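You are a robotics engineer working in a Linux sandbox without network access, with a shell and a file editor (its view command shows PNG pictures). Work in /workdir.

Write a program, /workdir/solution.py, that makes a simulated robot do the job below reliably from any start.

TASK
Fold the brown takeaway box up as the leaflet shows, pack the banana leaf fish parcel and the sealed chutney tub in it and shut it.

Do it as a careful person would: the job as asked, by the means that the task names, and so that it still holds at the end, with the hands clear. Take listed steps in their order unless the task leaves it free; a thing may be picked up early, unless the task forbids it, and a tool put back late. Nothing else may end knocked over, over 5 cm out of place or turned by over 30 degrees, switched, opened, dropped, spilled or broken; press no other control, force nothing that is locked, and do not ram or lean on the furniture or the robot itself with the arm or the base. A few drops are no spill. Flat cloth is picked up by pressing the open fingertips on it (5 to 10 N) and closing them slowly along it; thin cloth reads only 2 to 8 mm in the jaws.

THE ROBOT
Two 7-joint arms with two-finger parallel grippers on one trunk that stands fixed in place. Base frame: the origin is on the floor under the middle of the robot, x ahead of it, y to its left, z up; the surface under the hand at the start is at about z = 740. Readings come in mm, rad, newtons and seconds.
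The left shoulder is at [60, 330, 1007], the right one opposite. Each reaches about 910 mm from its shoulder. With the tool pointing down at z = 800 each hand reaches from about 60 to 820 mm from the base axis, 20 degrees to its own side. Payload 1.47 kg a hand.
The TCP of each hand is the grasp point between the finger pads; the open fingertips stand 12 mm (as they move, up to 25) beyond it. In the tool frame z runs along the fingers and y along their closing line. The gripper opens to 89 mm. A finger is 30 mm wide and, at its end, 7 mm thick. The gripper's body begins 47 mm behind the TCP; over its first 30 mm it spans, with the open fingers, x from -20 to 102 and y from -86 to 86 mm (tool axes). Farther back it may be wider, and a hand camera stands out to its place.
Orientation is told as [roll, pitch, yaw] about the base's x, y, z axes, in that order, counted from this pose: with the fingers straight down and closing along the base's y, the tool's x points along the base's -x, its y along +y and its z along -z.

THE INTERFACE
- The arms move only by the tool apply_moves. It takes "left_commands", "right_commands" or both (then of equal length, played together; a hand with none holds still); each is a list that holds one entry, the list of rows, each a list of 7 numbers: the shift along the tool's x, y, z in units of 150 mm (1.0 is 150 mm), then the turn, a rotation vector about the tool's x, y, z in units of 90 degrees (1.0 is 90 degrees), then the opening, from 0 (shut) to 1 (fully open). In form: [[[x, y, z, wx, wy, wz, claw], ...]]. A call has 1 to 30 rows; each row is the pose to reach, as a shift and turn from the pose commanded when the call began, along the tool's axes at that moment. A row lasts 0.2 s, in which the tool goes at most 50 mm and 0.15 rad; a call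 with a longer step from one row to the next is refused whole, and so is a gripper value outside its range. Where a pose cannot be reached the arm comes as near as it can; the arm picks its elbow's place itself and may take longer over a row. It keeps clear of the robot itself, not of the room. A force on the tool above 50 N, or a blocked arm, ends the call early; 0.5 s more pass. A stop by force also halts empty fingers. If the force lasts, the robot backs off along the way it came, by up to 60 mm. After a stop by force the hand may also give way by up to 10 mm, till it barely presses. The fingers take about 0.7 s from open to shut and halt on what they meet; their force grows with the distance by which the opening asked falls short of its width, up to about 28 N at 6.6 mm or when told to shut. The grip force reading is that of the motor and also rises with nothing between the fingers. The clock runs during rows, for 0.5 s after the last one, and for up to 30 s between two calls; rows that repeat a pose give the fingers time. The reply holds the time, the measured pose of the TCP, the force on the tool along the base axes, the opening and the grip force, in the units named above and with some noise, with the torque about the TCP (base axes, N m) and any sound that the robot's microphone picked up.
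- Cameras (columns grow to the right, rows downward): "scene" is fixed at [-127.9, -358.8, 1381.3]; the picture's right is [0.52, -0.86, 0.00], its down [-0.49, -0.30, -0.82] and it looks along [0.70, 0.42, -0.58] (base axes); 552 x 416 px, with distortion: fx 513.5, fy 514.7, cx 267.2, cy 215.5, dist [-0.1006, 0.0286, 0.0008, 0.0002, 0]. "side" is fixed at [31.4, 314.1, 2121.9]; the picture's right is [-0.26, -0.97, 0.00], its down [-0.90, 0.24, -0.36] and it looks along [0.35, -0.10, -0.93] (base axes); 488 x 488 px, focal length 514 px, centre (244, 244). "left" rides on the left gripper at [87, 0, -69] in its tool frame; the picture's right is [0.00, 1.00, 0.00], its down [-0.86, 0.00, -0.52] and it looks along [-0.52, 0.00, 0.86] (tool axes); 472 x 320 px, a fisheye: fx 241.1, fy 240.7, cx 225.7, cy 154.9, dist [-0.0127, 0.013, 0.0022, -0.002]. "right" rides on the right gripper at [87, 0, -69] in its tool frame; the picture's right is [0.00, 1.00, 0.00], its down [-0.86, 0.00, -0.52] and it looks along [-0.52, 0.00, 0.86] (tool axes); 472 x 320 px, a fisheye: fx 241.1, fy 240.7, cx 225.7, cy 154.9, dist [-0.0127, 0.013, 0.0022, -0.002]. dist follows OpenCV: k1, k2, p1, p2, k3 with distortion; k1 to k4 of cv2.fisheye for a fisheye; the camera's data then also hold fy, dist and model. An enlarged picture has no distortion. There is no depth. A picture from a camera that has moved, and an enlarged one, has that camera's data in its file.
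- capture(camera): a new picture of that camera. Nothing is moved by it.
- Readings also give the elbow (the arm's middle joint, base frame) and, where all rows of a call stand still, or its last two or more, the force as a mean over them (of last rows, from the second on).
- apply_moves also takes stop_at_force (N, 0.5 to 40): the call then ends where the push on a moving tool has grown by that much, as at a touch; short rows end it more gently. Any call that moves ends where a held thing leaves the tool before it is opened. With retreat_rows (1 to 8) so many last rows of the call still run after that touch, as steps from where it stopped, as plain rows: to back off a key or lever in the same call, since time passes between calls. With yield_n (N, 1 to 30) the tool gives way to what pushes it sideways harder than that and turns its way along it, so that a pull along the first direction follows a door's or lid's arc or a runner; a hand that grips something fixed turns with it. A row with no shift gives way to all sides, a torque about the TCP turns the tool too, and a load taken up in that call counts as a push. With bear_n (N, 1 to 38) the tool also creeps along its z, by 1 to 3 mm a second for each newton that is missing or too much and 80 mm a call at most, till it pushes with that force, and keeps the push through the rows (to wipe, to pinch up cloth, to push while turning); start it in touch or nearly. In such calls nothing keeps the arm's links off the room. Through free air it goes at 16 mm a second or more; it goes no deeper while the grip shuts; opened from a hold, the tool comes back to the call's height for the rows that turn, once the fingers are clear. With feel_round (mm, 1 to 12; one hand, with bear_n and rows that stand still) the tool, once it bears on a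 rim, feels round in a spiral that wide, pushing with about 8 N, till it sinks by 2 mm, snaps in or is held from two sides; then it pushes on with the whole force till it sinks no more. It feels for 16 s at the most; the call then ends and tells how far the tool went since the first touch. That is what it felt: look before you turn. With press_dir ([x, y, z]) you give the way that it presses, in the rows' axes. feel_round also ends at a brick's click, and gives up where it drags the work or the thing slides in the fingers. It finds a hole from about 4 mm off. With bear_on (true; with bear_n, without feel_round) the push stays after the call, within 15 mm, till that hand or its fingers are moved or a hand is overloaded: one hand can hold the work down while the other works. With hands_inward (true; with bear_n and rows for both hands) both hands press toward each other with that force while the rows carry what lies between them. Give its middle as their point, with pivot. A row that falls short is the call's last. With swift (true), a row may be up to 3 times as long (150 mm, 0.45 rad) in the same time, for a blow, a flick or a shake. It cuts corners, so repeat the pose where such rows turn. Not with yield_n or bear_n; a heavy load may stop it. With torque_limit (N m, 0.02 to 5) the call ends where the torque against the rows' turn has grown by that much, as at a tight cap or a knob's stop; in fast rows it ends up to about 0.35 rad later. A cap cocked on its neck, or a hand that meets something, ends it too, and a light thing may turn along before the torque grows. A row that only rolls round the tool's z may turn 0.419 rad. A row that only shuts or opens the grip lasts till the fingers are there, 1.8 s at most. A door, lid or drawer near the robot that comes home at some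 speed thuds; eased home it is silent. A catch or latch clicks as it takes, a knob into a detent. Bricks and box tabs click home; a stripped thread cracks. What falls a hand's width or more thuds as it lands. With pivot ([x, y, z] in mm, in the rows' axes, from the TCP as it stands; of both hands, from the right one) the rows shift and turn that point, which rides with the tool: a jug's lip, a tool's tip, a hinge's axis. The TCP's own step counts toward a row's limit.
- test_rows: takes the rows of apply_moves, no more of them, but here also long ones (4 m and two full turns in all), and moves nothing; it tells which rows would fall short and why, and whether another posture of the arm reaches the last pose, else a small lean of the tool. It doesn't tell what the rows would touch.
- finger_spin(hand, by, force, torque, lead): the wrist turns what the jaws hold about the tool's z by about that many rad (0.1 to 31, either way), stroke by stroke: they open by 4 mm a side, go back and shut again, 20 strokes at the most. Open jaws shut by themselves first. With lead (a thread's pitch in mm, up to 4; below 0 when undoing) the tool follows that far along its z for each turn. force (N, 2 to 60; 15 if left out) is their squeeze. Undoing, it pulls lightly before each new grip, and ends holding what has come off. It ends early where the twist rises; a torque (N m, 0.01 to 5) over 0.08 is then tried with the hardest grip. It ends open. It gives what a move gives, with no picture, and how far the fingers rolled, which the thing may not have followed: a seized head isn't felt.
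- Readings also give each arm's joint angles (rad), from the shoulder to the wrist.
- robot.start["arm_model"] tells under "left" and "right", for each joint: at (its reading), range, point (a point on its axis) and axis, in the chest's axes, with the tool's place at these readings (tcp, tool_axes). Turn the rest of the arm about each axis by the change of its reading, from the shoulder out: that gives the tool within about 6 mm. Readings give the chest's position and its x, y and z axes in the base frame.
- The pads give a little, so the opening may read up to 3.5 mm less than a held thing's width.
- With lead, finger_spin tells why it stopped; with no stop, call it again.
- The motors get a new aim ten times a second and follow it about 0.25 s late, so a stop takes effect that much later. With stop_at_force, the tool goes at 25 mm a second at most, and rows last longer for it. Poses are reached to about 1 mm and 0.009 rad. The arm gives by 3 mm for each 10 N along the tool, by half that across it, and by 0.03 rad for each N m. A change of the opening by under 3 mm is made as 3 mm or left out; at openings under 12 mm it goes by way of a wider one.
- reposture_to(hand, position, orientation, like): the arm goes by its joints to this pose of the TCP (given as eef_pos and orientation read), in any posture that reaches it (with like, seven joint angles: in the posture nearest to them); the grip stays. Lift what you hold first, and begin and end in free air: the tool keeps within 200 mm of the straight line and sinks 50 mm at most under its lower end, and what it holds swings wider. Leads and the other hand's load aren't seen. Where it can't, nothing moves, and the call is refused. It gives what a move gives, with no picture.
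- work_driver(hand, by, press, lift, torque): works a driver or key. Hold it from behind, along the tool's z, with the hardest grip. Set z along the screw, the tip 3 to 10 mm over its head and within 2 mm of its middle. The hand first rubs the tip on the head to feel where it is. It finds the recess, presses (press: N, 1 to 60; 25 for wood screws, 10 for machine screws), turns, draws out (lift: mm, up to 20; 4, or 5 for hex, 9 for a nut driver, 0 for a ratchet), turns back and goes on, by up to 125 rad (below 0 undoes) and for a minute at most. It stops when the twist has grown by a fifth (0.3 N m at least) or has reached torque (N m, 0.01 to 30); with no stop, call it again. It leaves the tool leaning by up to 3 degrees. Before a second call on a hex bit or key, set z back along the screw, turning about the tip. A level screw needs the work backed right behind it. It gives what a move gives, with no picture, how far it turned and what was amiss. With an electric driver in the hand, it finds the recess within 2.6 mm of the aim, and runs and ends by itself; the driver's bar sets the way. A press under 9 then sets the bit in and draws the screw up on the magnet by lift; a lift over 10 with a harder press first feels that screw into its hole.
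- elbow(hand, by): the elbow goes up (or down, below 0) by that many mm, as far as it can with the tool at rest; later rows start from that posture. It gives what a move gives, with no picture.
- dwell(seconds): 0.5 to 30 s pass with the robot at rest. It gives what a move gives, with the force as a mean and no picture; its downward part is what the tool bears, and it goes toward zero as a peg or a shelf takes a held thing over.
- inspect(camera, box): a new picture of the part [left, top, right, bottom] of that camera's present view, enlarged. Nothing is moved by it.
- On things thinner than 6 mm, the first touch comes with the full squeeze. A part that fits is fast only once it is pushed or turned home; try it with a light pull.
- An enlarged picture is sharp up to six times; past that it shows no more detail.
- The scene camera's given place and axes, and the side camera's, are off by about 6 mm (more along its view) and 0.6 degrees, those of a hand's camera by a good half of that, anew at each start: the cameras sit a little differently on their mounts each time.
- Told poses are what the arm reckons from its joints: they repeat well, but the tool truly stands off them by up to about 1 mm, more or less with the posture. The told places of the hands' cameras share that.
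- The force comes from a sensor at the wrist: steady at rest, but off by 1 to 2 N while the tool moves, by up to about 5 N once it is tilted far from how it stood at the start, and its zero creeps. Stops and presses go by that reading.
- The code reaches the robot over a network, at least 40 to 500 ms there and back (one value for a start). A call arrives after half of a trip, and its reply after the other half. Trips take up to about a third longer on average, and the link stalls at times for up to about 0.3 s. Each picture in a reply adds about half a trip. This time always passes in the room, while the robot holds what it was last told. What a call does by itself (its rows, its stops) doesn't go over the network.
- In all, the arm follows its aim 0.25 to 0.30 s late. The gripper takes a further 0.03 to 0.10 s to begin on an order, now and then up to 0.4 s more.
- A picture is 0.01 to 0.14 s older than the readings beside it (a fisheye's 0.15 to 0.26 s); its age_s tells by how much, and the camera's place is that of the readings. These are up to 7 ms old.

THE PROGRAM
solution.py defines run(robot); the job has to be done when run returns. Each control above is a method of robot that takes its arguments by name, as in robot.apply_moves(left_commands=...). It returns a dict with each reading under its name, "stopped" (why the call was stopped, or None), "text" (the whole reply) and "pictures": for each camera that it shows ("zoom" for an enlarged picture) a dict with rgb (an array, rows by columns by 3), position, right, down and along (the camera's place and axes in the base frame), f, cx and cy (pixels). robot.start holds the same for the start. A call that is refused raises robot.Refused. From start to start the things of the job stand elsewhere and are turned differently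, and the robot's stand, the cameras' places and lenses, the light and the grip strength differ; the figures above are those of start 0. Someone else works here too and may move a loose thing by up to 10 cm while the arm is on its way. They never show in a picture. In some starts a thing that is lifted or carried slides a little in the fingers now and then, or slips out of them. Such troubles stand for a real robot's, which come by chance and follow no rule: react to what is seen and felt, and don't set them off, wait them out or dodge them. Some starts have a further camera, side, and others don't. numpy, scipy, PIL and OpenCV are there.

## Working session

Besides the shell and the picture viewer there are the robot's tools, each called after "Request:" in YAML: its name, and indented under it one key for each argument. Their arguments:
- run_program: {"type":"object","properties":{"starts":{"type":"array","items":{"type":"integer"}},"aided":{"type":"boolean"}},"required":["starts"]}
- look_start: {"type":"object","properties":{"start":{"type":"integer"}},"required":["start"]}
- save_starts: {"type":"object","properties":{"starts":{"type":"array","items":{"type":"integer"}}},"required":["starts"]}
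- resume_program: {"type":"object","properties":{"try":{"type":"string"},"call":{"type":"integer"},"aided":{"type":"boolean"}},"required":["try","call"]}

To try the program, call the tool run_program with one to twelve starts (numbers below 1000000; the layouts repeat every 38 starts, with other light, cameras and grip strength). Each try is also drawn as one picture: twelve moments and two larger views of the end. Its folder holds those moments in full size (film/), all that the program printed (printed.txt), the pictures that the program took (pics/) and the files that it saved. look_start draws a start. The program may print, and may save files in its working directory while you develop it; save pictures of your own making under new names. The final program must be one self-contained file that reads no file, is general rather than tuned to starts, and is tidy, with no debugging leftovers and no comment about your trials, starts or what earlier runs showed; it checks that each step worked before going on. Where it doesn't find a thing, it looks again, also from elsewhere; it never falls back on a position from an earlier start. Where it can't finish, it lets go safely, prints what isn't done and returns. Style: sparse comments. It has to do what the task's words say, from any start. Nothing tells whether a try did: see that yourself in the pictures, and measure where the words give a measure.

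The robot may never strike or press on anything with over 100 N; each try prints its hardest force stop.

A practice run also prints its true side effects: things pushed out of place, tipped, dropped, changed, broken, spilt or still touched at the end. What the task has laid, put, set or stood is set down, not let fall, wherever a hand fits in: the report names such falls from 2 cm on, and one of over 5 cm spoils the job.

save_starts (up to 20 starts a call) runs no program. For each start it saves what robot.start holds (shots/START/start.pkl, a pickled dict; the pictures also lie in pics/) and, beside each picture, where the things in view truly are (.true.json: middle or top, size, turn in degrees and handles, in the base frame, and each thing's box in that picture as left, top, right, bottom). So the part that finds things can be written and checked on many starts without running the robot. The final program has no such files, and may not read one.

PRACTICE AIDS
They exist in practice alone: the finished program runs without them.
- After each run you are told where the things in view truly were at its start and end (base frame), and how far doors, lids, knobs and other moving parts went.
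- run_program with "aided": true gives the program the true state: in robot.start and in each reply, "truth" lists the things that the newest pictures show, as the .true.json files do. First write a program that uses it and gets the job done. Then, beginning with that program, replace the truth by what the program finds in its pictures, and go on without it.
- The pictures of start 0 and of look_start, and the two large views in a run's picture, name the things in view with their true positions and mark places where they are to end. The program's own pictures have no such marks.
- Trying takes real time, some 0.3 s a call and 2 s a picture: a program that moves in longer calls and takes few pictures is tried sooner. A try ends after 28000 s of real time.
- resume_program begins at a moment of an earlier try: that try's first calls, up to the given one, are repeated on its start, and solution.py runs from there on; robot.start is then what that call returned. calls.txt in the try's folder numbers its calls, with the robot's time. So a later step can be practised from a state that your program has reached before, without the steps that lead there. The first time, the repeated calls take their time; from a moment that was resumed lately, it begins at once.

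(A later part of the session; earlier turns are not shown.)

```bash
cd /workdir; cat src/steps.py
```

```text
PARKS = {'left': (280, 400, -90), 'right': (280, -420, 90)}
SURVEY = [(300, 200, 460, 0, 10), (500, 200, 460, 0, 10), (330, -60, 460, 0, 10),
          (600, 80, 430, 180, 5), (480, 250, 430, 270, 10)]
HIGH = 300


def view(x, y, z, yaw, back):
    """The waypoint that puts a hand's camera here, leaning back toward the vertical."""
    R = rot_z(yaw) @ rot([0, np.radians(back), 0]) @ DOWN
    return vec(x, y, TABLE + z) - R @ (87, 0, -69), R, JAWS


def park(hand):
    x, y, yaw = PARKS[hand]
    return vec(x, y, TABLE + HIGH + 24), rot_z(yaw) @ DOWN, 0


def expect(condition, trouble):
    if not condition:
        raise Failed(trouble)


class Bench:
    """Knows the box and the room, and holds, carries and looks at the box."""

    def __init__(self, robot):
        self.robot, self.rig = robot, Rig(robot)
        self.fix = {hand: np.zeros(6) for hand in SIDE}
        self.box = self.room = self.shots = self.holder = self.load = None
        self.done = set()

    def tip(self, *spot, **how):
        return self.box.tip(*spot, **how)

    def at(self, hand):
        return self.box.local(self.rig.fingertip(hand))

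    def force(self, hand):
        return self.rig.force(hand) @ self.box.R

    def pushing(self, waypoint, force, give):
        """Aims past the waypoint by what the arm yields under this force on the finger."""
        return waypoint[0] - give @ self.box.R @ force, *waypoint[1:]

    def shot(self, hand):
        picture = self.robot.capture(camera=hand)['pictures'][hand]
        return Shot(picture, self.rig.pose(hand), self.rig.width(hand), self.fix[hand])

    def go(self, **goals):
        """Takes the hands over everything to their goals; a hand without one is parked."""
        self.rig.travel(HIGH - 10, **{hand: goals.get(hand, park(hand)) for hand in SIDE})
        for hand in goals:
            if self.rig.aim[hand][0][2] < TABLE + 240:
                self.rig.lift_elbow(hand)

    def get_ready(self):
        for hand in SIDE:
            low = park(hand)[0][2] - self.rig.aim[hand][0][2]
            self.rig.move(hand, [self.rig.raised(hand, max(low, 0))])
            self.rig.posture(hand, park(hand))

    def match(self, shots, calibrate=False):
        footprint, edges = shape(self.done)
        for fresh in (False, True)[self.box is None:]:
            start = rough_pose(shots, footprint)[0] if fresh else self.box
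            frame, support = fit_pose(shots, start, edges, calibrate)
            if support >= 12:
                self.box, self.shots = frame, shots
                return True
        return False

    def survey(self):
        shots = []
        for spot in SURVEY:
            self.go(left=view(*spot))
            shots.append(self.shot('left'))
        expect(self.match(shots, calibrate=self.room is None), 'the box is not to be found')
        self.fix['left'] = shots[0].fix
        self.room = Room(shots, self.box, shape(self.done)[0])

    def look(self):
        if self.box is None:
            self.get_ready()
            return self.survey()
        for sign in (-1, 1):
            x, y, _ = self.box.world((25 * sign, 75, 0))
            yaw = self.box.yaw + 90 + 90 * sign
            if abs(wrist_angle('left', vec(x, y), yaw) - 180) < 150:
                self.go(left=view(x, y, 310, yaw, 15))
                if self.match([self.shot('left')]):
                    return None
        return self.survey()

    def card_at(self, points):
        """Whether the last look shows card at most of these box points."""
        card = seen = 0
        for shot in self.shots:
            pixels = shot.project(self.box.world(points))
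            clear = shot.read(shot.clear, pixels) > 0.99
            seen += clear.sum()
            card += (clear & (shot.read(shot.warmth, pixels) > 0.2)
                     & (shot.read(shot.light, pixels) > -0.9)).sum()
        return card > 0.5 * seen

    def touch_down(self, hand, x, y, heading):
        """Feels for the bare table and returns its height."""
        self.rig.move(hand, [self.tip(x, y, z, heading) for z in (6, 3, 1.5, 0, -1, -2, -2)])
        z = self.at(hand)[2]
        expect(z < 1.7 and self.force(hand)[2] > 0.8, 'no bare table beside the card')
        return z

    def hold(self, hand, x, y, heading, brace=(0, 0), force=34, tilt=0):
        """Pins the card to the table, already leaning against the push that is to come."""
        top = CARD + 6 * abs(sin(tilt))
        self.rig.move(hand, [self.tip(x, y, top + z, heading, tilt=tilt)
                             for z in (6, 3, 1, 0, -1, -1.5, -1.5)])
        give, (p, R, _) = self.rig.give(hand), self.rig.aim[hand]
        expect(self.force(hand)[2] < 15, 'the card is not flat under the finger')
        rest, self.holder = (p + give @ self.rig.force(hand), R, 0), hand
        self.rig.move(hand, [self.pushing(rest, f, give) for f in (
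            (0, 0, 0.6 * force), (*brace, force), (*brace, force))], step=4)
        expect(self.force(hand)[2] > 0.6 * force, 'the card is not pinned')

    def unhold(self):
        hand, self.holder = self.holder, None
        (aim, R, _), p = self.rig.aim[hand], self.rig.pose(hand)[0]
        self.rig.move(hand, [(q, R, 0) for q in ((aim + p) / 2, p + (0, 0, 1), p + (0, 0, 8))])

    def pinch(self, hand, x, y, heading):
        self.rig.move(hand, [self.tip(x, y, 20, heading, 40)], step=25)
        self.rig.move(hand, [self.tip(x, y, 20, heading)] * 4)
        expect(1 < self.rig.width(hand) < 12, 'the wall is not in the jaws')

    def unpinch(self, hand):
        self.rig.move(hand, [self.rig.raised(hand, z, 34) for z in (0, 0, 0, 60)], step=25)

    def arrange(self, stage):
        """Slides the box, by a wall that stands, to where there is room for the stage."""
        for _ in range(3):
            footprint = shape(self.done)[0]
            goal = better_pose(self.room, self.box, footprint, stage)
            if goal is None:
                return
            if 'front wall' in self.done:
                grips = [(hand, 0, -83, OUTWARD[hand]) for hand in SIDE]
            else:
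                grips = [(hand, 99 * sign, 0, heading) for hand in SIDE for heading in (0, 180)
                         for name, sign in (('right', 1), ('left', -1))
                         if name + ' side' in self.done]
            (hand, x, y, heading), path = best_path(self.room, self.box, footprint, goal, grips)
            self.go(**{hand: self.tip(x, y, 75, heading, 40)})
            self.pinch(hand, x, y, heading)
            if not self.rig.play({hand: [Frame(*pose).tip(x, y, 20, heading) for pose in path]},
                                 step=20, turn=0.07):
                self.box = Frame(*goal)
            self.unpinch(hand)
            self.look()


class Folder(Bench):
    """The folds. Card springs back, so each crease is bent well over and held for a while."""

    def confirm(self, fold, *vacated):
        """Counts the fold as done if a look finds no card at the spots that it should vacate."""
        self.done.add(fold)
        self.look()
        if any(self.card_at(np.outer(range(-10, 11, 4), (0, 1, 0)) + spot) for spot in vacated):
            self.done.remove(fold)
            raise Failed('the fold has not stayed')

    def bend(self, hand, hinge, heading, length, end, seconds):
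        """Cranks a flat panel up by its edge, with the narrow side of the shut fingers."""
        hinge, out = vec(*hinge), vec(sin(heading), -cos(heading))
        z0 = self.touch_down(hand, *(hinge + out * (length + 22)), heading)
        give, offset = self.rig.give(hand), 0

        def edge(angle, radius):
            reach = radius * cos(angle) + CARD / 2 * sin(angle) + 16 + offset
            return self.tip(*(hinge + out * reach),
                            z0 + radius * sin(angle) + CARD / 2 * (1 - cos(angle)), heading)

        def crank(angle, bear=0):
            inward = interp(angle, [42, 65, 85], [18, 8, 0])
            lift = interp(angle, [0, 12, 90], [0, 5.5, 4.5])
            force = (*(out * (inward * cos(angle) + lift * sin(angle))),
                     inward * sin(angle) - lift * cos(angle) + bear)
            return self.pushing(edge(angle, length - interp(angle, [0, 45, 70], [0, 1, 6])),
                                force, give)

        self.rig.move(hand, [self.pushing(edge(0, length), (0, 0, 3), give),
                             crank(0, 3), crank(0, 3)], step=3)
        offset = (self.at(hand)[:2] - hinge) @ out - length - 16
        expect(self.force(hand)[:2] @ out > 8, 'the edge is not where it should be')
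        angles = [0, 3, 6, 10, 14, 18, 22, 26, 30, 34, 38, 42, 46, 50, 55, 60, 65, 70, 78, 86]
        self.rig.move(hand, [crank(a) for a in [*angles, *np.arange(end, 86, -7)[::-1], end]])
        self.rig.wait(seconds)
        bent = self.force(hand)
        self.rig.move(hand, [edge(end - back, length - 6) for back in (20, 40, 65, 75)])
        self.rig.move(hand, [self.rig.raised(hand, 60)])
        expect(norm(bent - self.force(hand)) > 1.5, 'the panel slipped off the finger')

    def fold_panel(self, hand, hinge, heading, length, pin, end, seconds=8):
        out = vec(sin(heading), -cos(heading))
        self.go(**{hand: self.tip(*(hinge + out * (length + 22)), 70, heading),
                   OTHER[hand]: self.tip(*pin[:2], 70, pin[2])})
        self.hold(OTHER[hand], *pin, brace=-5 * out)
        self.bend(hand, hinge, heading, length, end, seconds)
        self.unhold()

    def first_side(self):
        sign, hand, y, pin_y, heading = first_fold(self.room, self.box)
        self.fold_panel(hand, (99 * sign, y), 90 * sign, 50, (-62 * sign, pin_y, heading), 151)
        self.confirm('right side' if sign > 0 else 'left side', (sign * 143, 0, 0))

    def second_side(self):
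        hand = 'left' if 'right side' in self.done else 'right'
        sign = -SIDE[hand]
        self.fold_panel(hand, (99 * sign, 0), 90 * sign, 50, (-62 * sign, 0, -90 * sign), 151)
        self.confirm(hand + ' side', (sign * 143, 0, 0))

    def ears(self, hand):
        sign, heading = -SIDE[hand], OUTWARD[hand]

        def face(end, angle, depth=1.5, z=14, radius=44):
            normal = vec(cos(angle), sin(angle))
            x, y = (radius * vec(-sin(angle), cos(angle)) + normal * (CARD / 2 - depth)
                    + (16, 9) * np.clip(4 * normal, -1, 1))
            return self.tip(sign * (99 + x), end * (83.2 + y), z, heading)

        self.go(**{hand: face(-1, -25, -14, 80, 30),
                   OTHER[hand]: self.tip(-62 * sign, 0, 70, -heading)})
        self.hold(OTHER[hand], -62 * sign, 0, -heading, force=28)
        for end in (-1, 1):
            self.rig.move(hand, [face(end, -25, -14, z, 30) for z in (80, 14)]
                          + [face(end, a) for a in (*range(-20, 148, 10), 148, 148)], step=25)
            expect(norm(self.force(hand)) < 8, 'an ear is caught')
            self.rig.wait(8)
            self.rig.move(hand, [face(end, a) for a in (133, 118, 100, 90, 80)]
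                          + [face(end, 80, -4), face(end, 80, -6, 80)])
        # The ears have pulled the side outward a little.
        self.rig.move(hand, [self.tip(sign * x, 0, z, heading) for x, z in (
            (135, 80), (135, 30), (120, 30), *[(112, 30)] * 8, (130, 30))], step=25)
        self.unhold()
        self.confirm(hand + ' ears', (sign * 104, -120, 35), (sign * 104, 120, 35))

    def roll_front(self, hand, x):
        """Raises the front wall by the blank's end and rolls that end over into the box."""
        z0 = self.touch_down(hand, x, -216, 0)
        self.rig.move(hand, [self.tip(x, -198.5, z0 - 0.6, 0)] * 2, step=4)
        expect(self.force(hand)[1] < -4, 'the edge is not where it should be')
        offset = self.at(hand)[1] + 191

        def end(angle, short, drop=0):
            r = 104.4 - short
            return self.tip(x, -86.6 - r * cos(angle) - CARD / 2 * sin(angle) + offset,
                            z0 + max(0.3 * drop, r * sin(angle) - drop), 0)

        def over(wall, top):
            a = wall + top
            y = -86.6 - 50 * cos(wall) - 46 * cos(a) - CARD / 2 * sin(a)
            return self.tip(x, y + offset + interp(a, [175, 205], [0, 24]),
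                            z0 + 50 * sin(wall) + 46 * sin(a) + CARD / 2 * (1 - cos(a)), 0)

        # A light first lift sets the crease, so that the finger can get under the edge.
        self.rig.move(hand, [end(a, interp(a, [0, 15, 30], [8, 5.5, 4.5]))
                             for a in (1, 2.5, 4, *range(6, 31, 3))])
        self.rig.wait(4)
        self.rig.move(hand, [end(a, 3) for a in (24, 18, 12)]
                      + [self.tip(x, -216, z, 0) for z in (16, z0 + 3)])
        self.rig.move(hand, [end(a, interp(a, [8, 20, 33, 48, 70], [3, 6, 11, 14, 15]), 10)
                             for a in (7, 7, 10, 13, 16, 20, 24, 28, 33, 38, 43, 48, 55, 62, 70)],
                      step=8)
        for part in ([(58, 50), (72, 48), (88, 46)], [(90, 60), (90, 75)], [(90, 90), (90, 102)],
                     [(90, 114), (90, 126)], [(90, 136), (90, 145)]):
            self.rig.move(hand, [over(*angles) for angles in part], step=7)
            expect(norm(self.force(hand)) < 22, 'the inner wall is caught')
        self.rig.wait(6)
        bent = self.force(hand)
        self.rig.move(hand, [over(86, 116), over(80, 90), over(65, 70), self.tip(x, -95, 125, 0)])
        expect(norm(bent - self.force(hand)) > 1, 'the front wall slipped off the finger')

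    def clamp_front(self, hand, x):
        """Squeezes the inner wall against the outer one, till its tabs are over their slots."""
        def jaws(y, z, width, tilt, order=None):
            p, R, _ = self.tip(x, y + width / 2 * cos(tilt), z + width / 2 * sin(tilt),
                               OUTWARD[hand], width, tilt)
            return p, R, width if order is None else order

        def squeeze(waypoints, turn):
            # The wall may seem to leave the jaws as it folds.
            if self.rig.play({hand: waypoints}, 4, turn):
                self.rig.play({hand: waypoints[-1:]}, 4, turn)
            expect(norm(self.force(hand)) < 30, 'the inner wall is caught')

        self.rig.move(hand, [self.tip(40, -200, 130, 0)])
        self.rig.travel(**{hand: jaws(-132, 96, 86, 26)})
        self.rig.move(hand, [jaws(-132, 26, 86, 26)])
        self.rig.move(hand, [jaws(-112, 32, 86, 27)] + [jaws(-89, 40, 86, 28)] * 2
                      + [jaws(-89, 40, 48, 28)] * 3, step=10)
        for part in ([(-89, 34, 48, 20), (-89, 26, 47, 14)], [(-88.5, 20, 43, 9), (-88, 14, 35, 2)],
                     [(-88, 9, 27, -2)] * 2):
            squeeze([jaws(*spot) for spot in part], 0.05)
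        for tilt in (-2, 2, 6, 10, 10, 5, 0, 0):
            squeeze([jaws(-88, 9, self.rig.width(hand), tilt, 0)] * 5, 0.03)
        width = self.rig.width(hand)
        self.rig.move(hand, [self.tip(x, -83, z, OUTWARD[hand], 88) for z in (12,) * 5 + (90,)])
        expect(width < 11, 'the inner wall is not down')

    def seat_front(self, hand, x):
        def top(z):
            return self.tip(x, -80, z, OUTWARD[hand])

        self.rig.move(hand, [top(70), top(70), top(58)])
        self.rig.move(hand, [top(z) for z in (53, 50, 50, 46, 46, 42, 42, 42)], step=2)
        self.rig.move(hand, [top(70)])
        expect(self.rig.clicks >= 2, 'the tabs have not clicked home')

    def front_wall(self):
        self.go(left=self.tip(-35, 50, 80, -90, tilt=-15), right=self.tip(15, -216, 80, 0))
        self.hold('left', -35, 50, -90, force=26, tilt=-15)
        self.roll_front('right', 15)
        self.clamp_front('right', 20)
        self.seat_front('right', 20)
        self.unhold()
        self.confirm('front wall', (0, -150, 0))

    def flap(self):
        # Left half bent, the flap later presses on the front wall and keeps the lid shut.
        self.fold_panel('left', (-15, 299.3), 180, 41.2, (25, 175, 90), 100, 4)
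        self.confirm('flap')

    def wing(self, hand):
        sign = -SIDE[hand]
        self.fold_panel(hand, (94.4 * sign, 232), 90 * sign, 41.8, (-55 * sign, 232, -90 * sign),
                        155)
        self.confirm(hand + ' wing', (sign * 130, 232, 0))

    def back_wall(self):
        """Swings back wall and lid up together, by the left wing."""
        def wing(angle, width=3, back=0):
            p, R, _ = self.tip(-94.4, 86.6 + 108.4 * cos(angle) - 15 * sin(angle),
                               CARD / 2 + 108.4 * sin(angle) + 15 * cos(angle), 0, width,
                               interp(angle, [0, 88], [-35, 45]))
            return p - R[:, 2] * back, R, width if width > 3 else 0

        self.go(left=wing(0, 36, 70), right=self.tip(55, -83, 75, 90, 40))
        self.pinch('right', 55, -83, 90)
        self.rig.move('left', [wing(0, 36)], step=20)
        self.rig.move('left', [wing(0)] * 4)
        expect(1 < self.rig.width('left') < 6, 'the wing is not in the jaws')
        self.rig.move('left', [wing(a) for a in (*range(10, 81, 10), 88)], step=10, turn=0.08)
        self.rig.wait(8)
        expect(self.rig.width('left') > 1, 'the wing slipped out')
        self.rig.move('left', [wing(a) for a in (80, 70, 60, 50, 42)], step=10, turn=0.08)
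        self.rig.move('left', [wing(42, 36)] * 3 + [wing(42, 36, 60), self.tip(-94, 120, 220, 0, 36)])
        self.unpinch('right')
        self.confirm('back wall')

    def lid(self):
        """The left hand swings the lid over while the right keeps the box and tucks the flap."""
        def stop(y, z):
            return self.tip(0, y, z, 90, tilt=15)

        def rim(angle):
            return self.tip(0, 102.6 + 212 * cos(angle) + CARD / 2 * sin(angle),
                            212 * sin(angle) - 18, 180)

        def top(angle, radius=140):
            return self.tip(0, 102.6 - radius * sin(angle) + CARD / 2 * cos(angle),
                            50 + radius * cos(angle) + CARD / 2 * (1 + sin(angle)), 180)

        move = self.rig.move
        self.go(left=self.tip(0, 305, 200, 180), right=stop(-110, 90))
        move('right', [stop(-100, 30), stop(-95.5, 30)], step=25)
        move('left', [self.tip(0, 305, 110, 180)] + [rim(a) for a in (36, 42, 46, *range(50, 91, 5))]
             + [top(a) for a in range(4, 41, 4)], step=25)
        move('right', [stop(-135, 58)], step=20)
        move('left', [top(*spot) for spot in ((44,), (48,), (52,), (56,), (60, 120), (62, 100),
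                                              (64, 75), (66, 50), (70, 50))], step=12)
        move('right', [stop(y, 58) for y in (-100, -100, -90, -90, -81, -81)], step=5)
        for angle in (75, 80, 84):
            move('left', [top(angle, 50)] * 2, step=2)
            expect(norm(self.force('left')) < 20, 'the lid is caught')
        move('right', [stop(-110, 58), self.tip(100, -140, 100, 90)], step=20)
        move('left', [top(84, 50), top(82, 90), top(82, 135)], step=10)
        for angle in (86, 88, 90):
            move('left', [top(angle, 135)] * 3, step=3)
            expect(norm(self.force('left')) < 15, 'the lid is caught')
        self.rig.wait(8)
        move('left', [self.tip(0, -32, 70, 180)], step=3)
        self.confirm('lid', (0, 150, 0), (0, -125, 0))
```

```bash
cd /workdir; cat src/main.py src/x_log.py src/room.py
```

```text
SEARCH = [(300, -200, 380, 0, 0), (480, -460, 380, 90, 0), (690, -220, 350, 180, 0)]

# How each thing is found, the fingertips' height on it, the opening that holds it gently,
# and its place in the box: X and the headings that suit.
THINGS = {'parcel': (find_parcel, 9, 45, -36, (0, 180)), 'tub': (find_tub, 16, 46, 45, (90,))}


def around(point, reach):
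    return Grid(2, *((v - reach, v + reach) for v in point[:2]))


class Job(Folder):
    def wrist(self, waypoint):
        return wrist_angle('right', waypoint[0][:2], bearing((waypoint[1] @ DOWN)[:, 0]))

    def grasp(self, name, frame, z, width):
        """The waypoint over a thing, with the camera away from the box and the wrist free."""
        def merit(waypoint):
            outward = waypoint[1][:, 0] @ self.box.R[:, 0]
            return outward - max(0, abs(self.wrist(waypoint) - 180) - 155)

        if name == 'tub':
            frame = Frame(*frame.pose[:2], self.box.yaw + 90)
        return *max((frame.tip(0, 0, z, heading, 52) for heading in (0, 180)), key=merit)[:2], width

    def pick(self, name):
        find, z, grip = THINGS[name][:3]
        shots = []
        for spot in SEARCH:
            self.go(right=view(*spot))
            shots.append(self.shot('right'))
        frame = find(shots, Grid(2, (self.room.edge + 15, 850), (-620, 320)))
        expect(frame, 'it is not to be seen')
        for _ in range(3):
            self.rig.travel(right=self.grasp(name, frame, 75, 80))
            before, frame = frame, find([self.shot('right')], around(frame.origin, 150))
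            expect(frame, 'it is no longer there')
            if norm(frame.origin - before.origin) < 15:
                break
        self.rig.travel(right=self.grasp(name, frame, 45, 80))
        self.rig.move('right', [self.grasp(name, frame, z, 80)] * 2, step=3, stop_at_force=5)
        self.rig.move('right', [self.rig.raised('right', 0, w) for w in (60, 56, 56, *[grip] * 4)])
        self.load = name
        self.rig.move('right', [self.rig.raised('right', dz)
                                for dz in (2, 6, 13, 23, 35, 47, 57, 64, 68)])
        expect(self.rig.last['right_grip_force'] > 3, 'it is not in the jaws')

    def set_down(self):
        """Lowers the load till it rests, then lets go."""
        p, R, width = self.rig.aim['right']
        for z, step in ((30, 4), (4, 1.25)):
            goal = vec(*p[:2], min(p[2], TABLE + z + tip_length(52))), R, width
            if self.rig.play({'right': [goal]}, step, stop_at_force=3.5):
                break
        self.load = None
        self.rig.move('right', [self.rig.raised('right', z, 66) for z in (0, 0, 0, 10, 80)], step=20)

    def packed(self, name):
        frame = THINGS[name][0](self.shots, around(self.box.origin, 130))
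        return frame and (np.abs(self.box.local(frame.origin)[:2]) < (66, 35)).all()

    def pack(self, name):
        _, z, grip, x, headings = THINGS[name]
        self.pick(name)
        now = self.wrist(self.rig.aim['right'])
        heading = min(headings, key=lambda h: abs(self.wrist(self.tip(x, 5, 0, h)) - now))
        beside, over = ((*self.tip(*spot, z + 68, heading, 52)[:2], grip)
                        for spot in ((170, -10), (x, 5)))
        self.rig.move('right', self.rig.route('right', beside)[1:5] + [over] * 2, step=18, turn=0.1)
        expect(self.rig.last['right_grip_force'] > 3, 'it slipped out')
        self.set_down()
        self.look()
        expect(self.packed(name), 'it is not in its place')
        self.done.add(name)

    def back_off(self):
        """Lets go of whatever is held and lifts both hands, the pinning one last."""
        if self.load and self.rig.last['right_grip_force'] > 3:
            self.set_down()
        self.load = None
        for hand in sorted(SIDE, key=lambda hand: hand == self.holder):
            if hand == self.holder:
                self.unhold()
            width = self.rig.width(hand)
            width = 0 if width < 1 else min(width + 20, JAWS)
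            self.rig.play({hand: [self.rig.raised(hand, z, width) for z in (0, 0, 0, 70)]}, 15)

    def attempt(self, name, stage, work):
        for again in range(3):
            try:
                if again or self.box is None:
                    self.look()
                if stage:
                    self.arrange(stage)
                return work()
            except (Failed, self.robot.Refused) as trouble:
                print(f'{name}: {trouble}')
                self.back_off()
        raise Failed(name)

    def steps(self):
        return [('first side', None, self.first_side),
                ('second side', 'ears', self.second_side),
                ('left ears', 'ears', lambda: self.ears('left')),
                ('right ears', 'ears', lambda: self.ears('right')),
                ('front wall', 'front', self.front_wall),
                ('flap', 'lid', self.flap),
                ('left wing', 'lid', lambda: self.wing('left')),
                ('right wing', 'lid', lambda: self.wing('right')),
                ('back wall', 'lid', self.back_wall),
                ('parcel', 'pack', lambda: self.pack('parcel')),
                ('tub', 'pack', lambda: self.pack('tub')),
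                ('lid', 'pack', self.lid)]


def run(robot):
    job = Job(robot)
    try:
        for step in job.steps():
            job.attempt(*step)
        job.go()
    except (Failed, robot.Refused):
        print('Not done:', ', '.join(name for name, *_ in job.steps() if name not in job.done))


import pickle as _pk, sys as _sys, os as _os, re as _re
np.set_printoptions(precision=1,suppress=True,linewidth=200)
_LOG=open('log.txt','w'); _SHOTS=[]; _J={}; _T={}
def L(*a): print(*a,file=_LOG,flush=True)
def _angles(T):
    return ' '.join(sorted('%s=%d'%(''.join(w[0] for w in n.replace('brown takeaway box ','').split()).upper(),t['now']) for n,t in T.items() if abs(t.get('now',0))>=1))
def _tpose(T):
    b=T.get('brown takeaway box')
    if not b: return None
    yaw=b['yaw']
    for n,k in (('lid',0),('back wall',0),('front wall',180)):
        n='brown takeaway box '+n
        if n in T:
            a=T[n]['axis']; y=np.degrees(np.arctan2(a[1],a[0]))+k; yaw=yaw+wrap(y-yaw); break
    return vec(*b['centre'][:2],yaw)
def _where():
    f=_sys._getframe(2); out=[]
    while f and len(out)<2:
        n=f.f_code.co_name
        if n not in ('move','play','travel','go','wait','_play','_wait','<lambda>','_shot','_match'): out.append('%s:%d'%(n,f.f_lineno))
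        f=f.f_back
    return '<'.join(out)
def _state(hands):
    j=_J['job']; r=j.rig
    if j.box is None: return ''
    return ' '.join('%s%s F%s w%.1f g%.0f'%(h[0].upper(),j.at(h),j.force(h),r.width(h),r.last[h+'_grip_force']) for h in SIDE if h in hands or h==j.holder)
def _extra(r):
    return [l for l in r['text'].split('\n') if l and not _re.match(r'(left|right)_|time|chest|(left|right) joints allow|stops so far',l) and 'changed by as much' not in l]
_note0=Rig.note
def _note(self,r):
    _note0(self,r); _J['n']=_J.get('n',0)+1; e=_extra(r)
    if e: L('    !!',e,*([r['left_joint angles'],r['right_joint angles']] if 'out of reach' in r['text'] else []))
Rig.note=_note
def _el(r):
    o=[]
    for h in SIDE:
        d=r.aim[h][0][:2]-shoulder(h); d/=norm(d); q=r.last[h+'_joint angles']
        o.append('%.0f(%.1f,%.1f)'%((r.last[h+'_elbow'][:2]-shoulder(h))@vec(-d[1],d[0])*SIDE[h],q[2],q[6]))
    return 'el '+' '.join(o)
_le0=Rig.lift_elbow
def _le(self,h):
    t=self.last['time']; _le0(self,h)
    if self.last['time']>t: L('  %.0f'%self.last['time'],'elbow',h,_el(self),self.pose(h)[0]-self.aim[h][0])
Rig.lift_elbow=_le
def _wrapfind(name,key):
    f0,*rest=THINGS[name]
    def f(shots,grid):
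        r=f0(shots,grid); t=next((s['T'][key] for s in _SHOTS[::-1] if key in s['T']),None)
        L('  find',name,'#%d'%(len(_SHOTS)-1),len(shots),r and r.pose,'err',t and r and (r.pose[:2]-t['centre'][:2],round(float(wrap(2*(r.yaw-t['yaw']))/2))),t and t['centre'])
        if HELP and t and (not r or norm(r.pose[:2]-t['centre'][:2])>15): L('  HELPED'); return Frame(*t['centre'][:2],t['yaw'])
        return r
    THINGS[name]=(f,*rest)
_wrapfind('parcel','banana leaf fish parcel'); _wrapfind('tub','sealed chutney tub')
HELP=True
_play0=Rig.play
def _play(self,paths,*a,**k):
    try: return _play0(self,paths,*a,**k)
    finally:
        w=_where()
        go=_sys._getframe(1).f_code.co_name=='travel'
        L('  %.0f'%self.last['time'],w,'' if w.startswith(('look','survey')) else _state(paths),_el(self) if go else '')
Rig.play=_play
_wait0=Rig.wait
def _wait(self,s): _wait0(self,s); L('  %.0f'%self.last['time'],'wait',_state(SIDE))
Rig.wait=_wait
def _shot(self,hand):
    c=self.robot.capture(camera=hand); T={t['name']:t for t in c.get('truth') or []}; _T.clear(); _T.update(T); p=c['pictures'][hand]
    _SHOTS.append(dict(hand=hand,pic=p,tool=self.rig.pose(hand),width=self.rig.width(hand),fix=self.fix[hand].copy(),T=T,done=set(self.done),box=self.box and self.box.pose,where=_where(),t=self.rig.last['time']))
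    _pk.dump(_SHOTS[-1],open('shots.pkl','ab'))
    return Shot(p,self.rig.pose(hand),self.rig.width(hand),self.fix[hand])
Bench.shot=_shot
_fit0=fit_pose
def fit_pose(shots,frame,edges,calibrate=False):
    f,s=_fit0(shots,frame,edges,calibrate); t=_tpose(_T)
    L('  fit #%d'%(len(_SHOTS)-1),f.pose,'sup %.0f'%s,'moved',f.pose-frame.pose,'err',None if t is None else f.pose-t,_angles(_T),shots[0].fix if calibrate else '')
    return f,s
_init0=Bench.__init__
def _init(self,robot): _init0(self,robot); _J['job']=self
Bench.__init__=_init
_att0=Job.attempt
def _att(self,name,*a): L('==',name,'t=%.0f'%self.rig.last['time']); return _att0(self,name,*a)
Job.attempt=_att
_back0=Job.back_off
def _back(self):
    L('  FAILED',_sys.exc_info()[1]); _J['fails']=_J.get('fails',0)+1
    if _J['fails']>MAXFAIL: raise SystemError('dev stop')
    _back0(self)
Job.back_off=_back
_bp0=best_path
def best_path(room,frame,fp,goal,grips):
    g,p=_bp0(room,frame,fp,goal,grips); L('  carry',goal,g,'edge',room.edge,'outline %.0f hand %.0f'%(outline_slack(room,p,fp).min(),hand_slack(room,p,*g).min())); return g,p
_room0=Room.__init__
def _room(self,*a): _room0(self,*a); _pk.dump((self.edge,np.float16(self.any),np.float16(self.tall)),open('room.pkl','wb'))
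Room.__init__=_room
MAXFAIL=2
_run0=run
def run(robot):
    try: _run0(robot)
    except SystemError: pass
class Room:
    """Where the table's near edge is, and how far any spot is from the things around."""

    def __init__(self, shots, frame, footprint):
        grid = self.grid = Grid(4)
        own = grid.distance(grid.fill(spread(frame.pose, footprint))) < 9
        plans = [shot.plan(grid) for shot in shots]
        self.edge = self.near_edge(plans, own)
        votes = count = leaf = 0
        for shot, (seen, *colours) in zip(shots, plans):
            offset = grid.points() - shot.position
            seen = seen & (norm(offset[..., :2], axis=2) < -1.7 * offset[..., 2])
            seen &= grid.x > self.edge + 12
            sharp = ((ndimage.gaussian_gradient_magnitude(shot.light, 1) > 0.035)
                     | (ndimage.gaussian_gradient_magnitude(shot.warmth, 1) > 0.022))
            sharp = (shot.read(sharp, shot.project(grid.points())) > 0.5) & seen & ~own
            votes, count = votes + seen * self.solid(sharp), count + seen
            leaf = leaf + seen * leaf_green(*colours)
        things = (votes >= 0.5 * count) & (grid.x > self.edge + 12) & ~own
        things = ndimage.binary_opening(things, iterations=2)
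        leaf = ndimage.binary_opening(things & (leaf >= np.maximum(0.5 * count, 1)), iterations=2)
        tray = grid.distance(leaf) < 130 if leaf.any() else leaf
        things |= grid.x < 140
        self.any, self.tall = grid.distance(things), grid.distance(things & ~tray & (grid.x > 140))

    def near_edge(self, plans, own):
        table = count = 0
        for seen, light, warmth, _ in plans:
            seen = seen & ~own & (np.abs(self.grid.y) < 400)
            pale = (light > -0.7) & (warmth < 0.2)
            table, count = table + (seen & pale).sum(axis=1), count + seen.sum(axis=1)
        share = (table + 0.5) / (count + 1)
        return self.grid.x[np.cumsum(share[:110] - 0.5).argmin(), 0] + 2

    def solid(self, sharp):
        labels, _ = ndimage.label(sharp, np.ones((3, 3)))
        sharp = sharp & (np.bincount(labels.ravel())[labels] > 12)
        grown = ndimage.binary_fill_holes(self.grid.distance(sharp) < 36)
        return self.grid.distance(grown) < -36
```

```bash
cd /workdir; cat src/vision.py
```

```text
CARD = 2.9


def shape(done):
    """The box's footprint after these folds, and its straight edges with their heights."""
    halves, edges = [], []
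    for name, sign in (('right', 1), ('left', -1)):
        if 'front wall' in done:
            half = [(0, -88), (100.5, -88), (100.5, 88)]
            lines = [(0, -88, 88, -88, 53), (100.5, -70, 100.5, 70, 51)]
        else:
            half = [(0, -192), (95, -192), (95, -142)]
            lines = [(0, -192.2, 30, -192.2, CARD), (95, -187, 95, -150, CARD)]
            if name + ' side' in done:
                half += [(101, -141), (101, 141)]
            else:
                half += [(149, -142), (149, 141)]
                lines += [(149, -76, 149, 76, CARD)]
        if 'lid' in done:
            half += [(0, 88)]
            lines += [(88, 88, 0, 88, 53)]
        elif 'back wall' in done:
            half += [(100, 270), (0, 270)]
        else:
            if name + ' wing' in done:
                half += [(96, 143), (96, 299)]
            else:
                half += [(95, 143), (110, 151), (127, 173), (136, 189), (136, 277), (94, 293)]
                lines += [(136, 194, 136, 272, CARD), (131, 279, 100, 291, CARD)]
            if 'flap' in done:
                half += [(85, 322), (0, 322)]
            else:
                half += [(89, 300), (78, 342), (0, 342)]
                lines += [(87.3, 305, 79, 337, CARD), (72, 341.8, 0, 341.8, CARD)]
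        halves.append(vec(*half)[::sign] * (sign, 1))
        edges += [(*(vec(sign * a, b, 0), vec(sign * c, d, 0))[::sign], z)
                  for a, b, c, d, z in lines]
    return np.vstack(halves), edges


class Grid:
    """A raster of the table top."""

    def __init__(self, cell, x=(100, 1100), y=(-650, 700)):
        self.cell, self.corner = cell, vec(x[0], y[0])
        self.x, self.y = np.meshgrid(np.arange(*x, cell), np.arange(*y, cell), indexing='ij')

    def points(self, height=0):
        return np.dstack([self.x, self.y, np.full(self.x.shape, TABLE + height)])

    def index(self, xy):
        return (np.asarray(xy)[..., :2] - self.corner) / self.cell

    def fill(self, polygon):
        mask = np.zeros(self.x.shape, np.uint8)
        cv2.fillPoly(mask, [np.int32(self.index(polygon)[:, ::-1] * 16)], 1, shift=4)
        return mask > 0

    def distance(self, mask):
        """Signed distance to the mask, below zero inside it."""
        return self.cell * (ndimage.distance_transform_edt(~mask)
                            - ndimage.distance_transform_edt(mask))

    def read(self, image, xy):
        return ndimage.map_coordinates(image, np.moveaxis(self.index(xy), -1, 0), order=1,
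                                       mode='nearest')


class Shot:
    """A hand camera's picture. fix is the camera's shift and turn on its mount."""

    def __init__(self, picture, tool, width, fix):
        self.camera, self.fix = picture, fix
        self.position = np.array(picture['position'])
        self.axes = np.array([picture[k] for k in ('right', 'down', 'along')]).T
        smooth = cv2.GaussianBlur(picture['rgb'].astype(np.float32), (0, 0), 0.7)
        red, green, blue = np.moveaxis(np.log(smooth + 4), 2, 0)
        self.clear = self.unhidden(tool, width)
        light, warmth = (red + green + blue) / 3, red - blue
        # Colours are logarithms, counted from the table top: the most of what is bright and pale.
        table = self.clear & (light > np.percentile(light[self.clear], 90) - 0.35)
        table &= warmth < np.percentile(warmth[table], 20) + 0.17
        self.light, self.warmth, self.green = (
            c - np.median(c[table]) for c in (light, warmth, green - red))

    def unhidden(self, tool, width):
        mask = np.zeros(self.camera['rgb'].shape[:2], np.uint8)
        end = tip_length(width)
        blocks = [((-17, 17), (width / 2 - 2, width / 2 + 14), (end - 46, end + 1)),
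                  ((-14, 14), (width / 4 + 8, width / 2 + 26), (-60, end - 40)),
                  ((-22, 22), (-55, 55), (-66, -46))]
        for block in blocks:
            cloud = np.stack(np.meshgrid(*(np.linspace(*r, 5) for r in block)), -1).reshape(-1, 3)
            for side in (-1, 1):
                pixels = self.project(tool[0] + (cloud * (1, side, 1)) @ tool[1].T)
                cv2.fillConvexPoly(mask, cv2.convexHull(np.int32(pixels)), 1)
        v, u = np.indices(mask.shape)
        c = self.camera
        return (mask == 0) & (np.hypot(u - c['cx'], v - c['cy']) < c['f'])

    def project(self, points, fix=None):
        c, fix = self.camera, self.fix if fix is None else fix
        d = ((points - self.position) @ self.axes - fix[:3]) @ rot(np.radians(fix[3:]))
        across = norm(d[..., :2], axis=-1) + 1e-9
        t = np.minimum(np.arctan2(across, d[..., 2]), 1.4)
        t = t * np.polyval([*c['dist'][::-1], 1], t * t)
        return d[..., :2] * (t / across)[..., None] * (c['f'], c['fy']) + (c['cx'], c['cy'])

    @staticmethod
    def read(image, pixels):
        return ndimage.map_coordinates(np.float32(image), np.moveaxis(pixels, -1, 0)[::-1], order=1)

    def plan(self, grid, height=0):
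        """The picture laid on a level plane: where it shows that, then light, warmth and green."""
        pixels = self.project(grid.points(height))
        seen = self.read(self.clear, pixels) > 0.99
        return seen, *(self.read(c, pixels) for c in (self.light, self.warmth, self.green))


def rough_pose(shots, footprint):
    """Slides the footprint over what is card brown; returns the best frame and its match."""
    grid = Grid(8)
    brown = count = 0
    for shot in shots:
        seen, light, warmth, _ = shot.plan(grid)
        card = (warmth > 0.18) & (warmth < 0.7)
        seen &= light > -0.9
        brown, count = brown + seen * np.where(card, 1.0, -1.0), count + seen
    brown = np.float32(brown / np.maximum(count, 1))
    patch, best = Grid(8, (-400, 401), (-400, 401)), (-np.inf, None)
    for yaw in range(-180, 180, 4):
        inside = patch.fill(footprint @ rot_z(yaw)[:2, :2].T)
        kernel = np.float32(2.0 * inside - ndimage.binary_dilation(inside, iterations=4))
        score = cv2.filter2D(brown, -1, kernel, borderType=cv2.BORDER_CONSTANT)
        score /= np.abs(kernel).sum()
        i = np.unravel_index(score.argmax(), score.shape)
        if score[i] > best[0]:
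            best = score[i], Frame(grid.x[i], grid.y[i], yaw)
    return best[::-1]


def edge_matches(shot, frame, edges, reach):
    """For points on the edges, where the picture goes over from card to table."""
    points, along = [], []
    for a, b, z in edges:
        d = (b - a) / norm(b - a)
        outside = (frame.local(shot.position) - a) @ (d[1], -d[0], 0) > 0
        run = np.linspace(a, b, int(norm(b - a) / 5) + 2) + (0, 0, 0 if outside else z)
        points += list(run)
        along += [d] * len(run)
    points, along = np.array(points), np.array(along)
    pixels = shot.project(frame.world(points))
    tangent = shot.project(frame.world(points + along)) - pixels
    normal = tangent[:, ::-1] * (-1, 1) / norm(tangent, axis=1)[:, None]
    offsets = np.arange(-reach - 4, reach + 4.1, 0.5)
    line = pixels[:, None] + offsets[:, None] * normal[:, None]
    warmth, light = shot.read(shot.warmth, line), shot.read(shot.light, line)
    fall = -ndimage.gaussian_filter1d(warmth, 2, axis=1, order=1)
    i, k = np.arange(len(line)), fall[:, 8:-8].argmax(axis=1) + 8
    before, peak, after = (fall[i, k + j] for j in (-1, 0, 1))
    shift = np.clip((after - before) / np.maximum(4 * peak - 2 * (before + after), 1e-6), -1, 1)
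    found = pixels + (offsets[k] + shift / 2)[:, None] * normal
    step = warmth[i, k - 7] - warmth[i, k + 7]
    visible = shot.read(shot.clear, line).min(axis=1) > 0.99
    good = visible & (step > 0.16) & (step < 0.7) & (light[i, k + 7] > light[i, k - 7] - 0.4)
    return points[good], found[good], normal[good], along[good, :2]


def fit_pose(shots, frame, edges, calibrate=False):
    """Fits the edges to the pictures, and with calibrate the camera's fix too.

    Returns the frame and the number of edge points that pin its weakest direction.
    """
    x = np.r_[frame.pose, shots[0].fix][:9 if calibrate else 3]
    for reach in (16, 8, 4, 3):
        matches = [edge_matches(s, Frame(*x[:3]), edges, reach) for s in shots]
        ways = np.vstack([m[3] for m in matches])
        if len(ways) < 20:
            return frame, 0

        def misses(x):
            pose, fix = Frame(*x[:3]), x[3:] if calibrate else None
            return np.concatenate([((s.project(pose.world(p), fix) - found) * n).sum(axis=1)
                                   for s, (p, found, n, _) in zip(shots, matches)])

        x = least_squares(lambda x: np.r_[misses(x), x[3:6] / 4, x[6:] / 0.4], x,
                          loss='cauchy', f_scale=reach / 4).x
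        if calibrate:
            for shot in shots:
                shot.fix = x[3:]
    ways = ways[np.abs(misses(x)) < 1.2]
    return Frame(*x[:3]), np.linalg.eigvalsh(ways.T @ ways)[0]


def leaf_green(light, warmth, green):
    return (2 * green + warmth > 0.2) & (green > 0.04) & (light > -1.8)


def find_parcel(shots, grid):
    """A frame on the green block with X along its width, or None."""
    for shot in shots:
        seen, *colours = shot.plan(grid, 28)
        leaf = ndimage.binary_opening(seen & leaf_green(*colours))
        leaf = grid.distance(grid.distance(leaf) < 7) < -7
        labels, count = ndimage.label(ndimage.binary_opening(leaf, iterations=3))
        if not count:
            continue
        leaf = labels == np.bincount(labels[labels > 0]).argmax()
        centre, size, angle = cv2.minAreaRect(np.float32(np.c_[grid.x[leaf], grid.y[leaf]]))
        if not (80 < max(size) < 140 and 30 < min(size) < 80):
            continue
        angle += 90 * (size[0] > size[1])
        # Seen aslant, the sides and their mirror image widen the block toward the camera.
        centre = vec(*centre)
        for way, extra in ((angle, min(size) - 52), (angle + 90, max(size) - 100)):
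            way = vec(cos(way), sin(way))
            slant = np.clip((centre - shot.position[:2]) @ way / 50, -1, 1)
            centre += way * slant * max(extra, 0) / 2
        return Frame(*centre, angle)
    return None


def roundness(shot, grid):
    """How much each spot looks like the middle of the tub's plain, pale, round lid."""
    seen, light, warmth, _ = shot.plan(grid, 35)
    gx, gy = (ndimage.gaussian_filter(light, 1, order=o) / grid.cell for o in ((1, 0), (0, 1)))
    power = gx ** 2 + gy ** 2 + 0.008 ** 2
    patch = Grid(grid.cell, (-32, 33), (-32, 33))
    radius = np.hypot(patch.x, patch.y) + 1e-6
    nx, ny = patch.x / radius, patch.y / radius
    ring, disc = np.exp(-((radius - 25.5) / 2) ** 2), radius < 17

    def mean(image, weight, factor=1):
        return cv2.filter2D(np.float32(image), -1, np.float32(weight * factor / weight.sum()))

    score = (mean(seen * gx * gx / power, ring, nx * nx - ny * ny / 2)
             + mean(seen * gy * gy / power, ring, ny * ny - nx * nx / 2)
             + mean(seen * gx * gy / power, ring, 3 * nx * ny))
    plain = seen & (power < 0.018 ** 2) & (warmth < 0.22) & (light > -1.1)
    return score * mean(plain, disc) ** 2


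def find_tub(shots, grid):
    """A frame on the tub, or None. With several pictures, the best two have to agree."""
    scores = [roundness(shot, grid) for shot in shots]
    if len(scores) > 1:
        scores = np.sort([ndimage.maximum_filter(score, 5) for score in scores], axis=0)[-2:]
    score = ndimage.gaussian_filter(np.mean(scores, axis=0), 0.5)
    i = np.unravel_index(score.argmax(), score.shape)
    return Frame(grid.x[i], grid.y[i], 0) if score[i] > 0.45 else None
```

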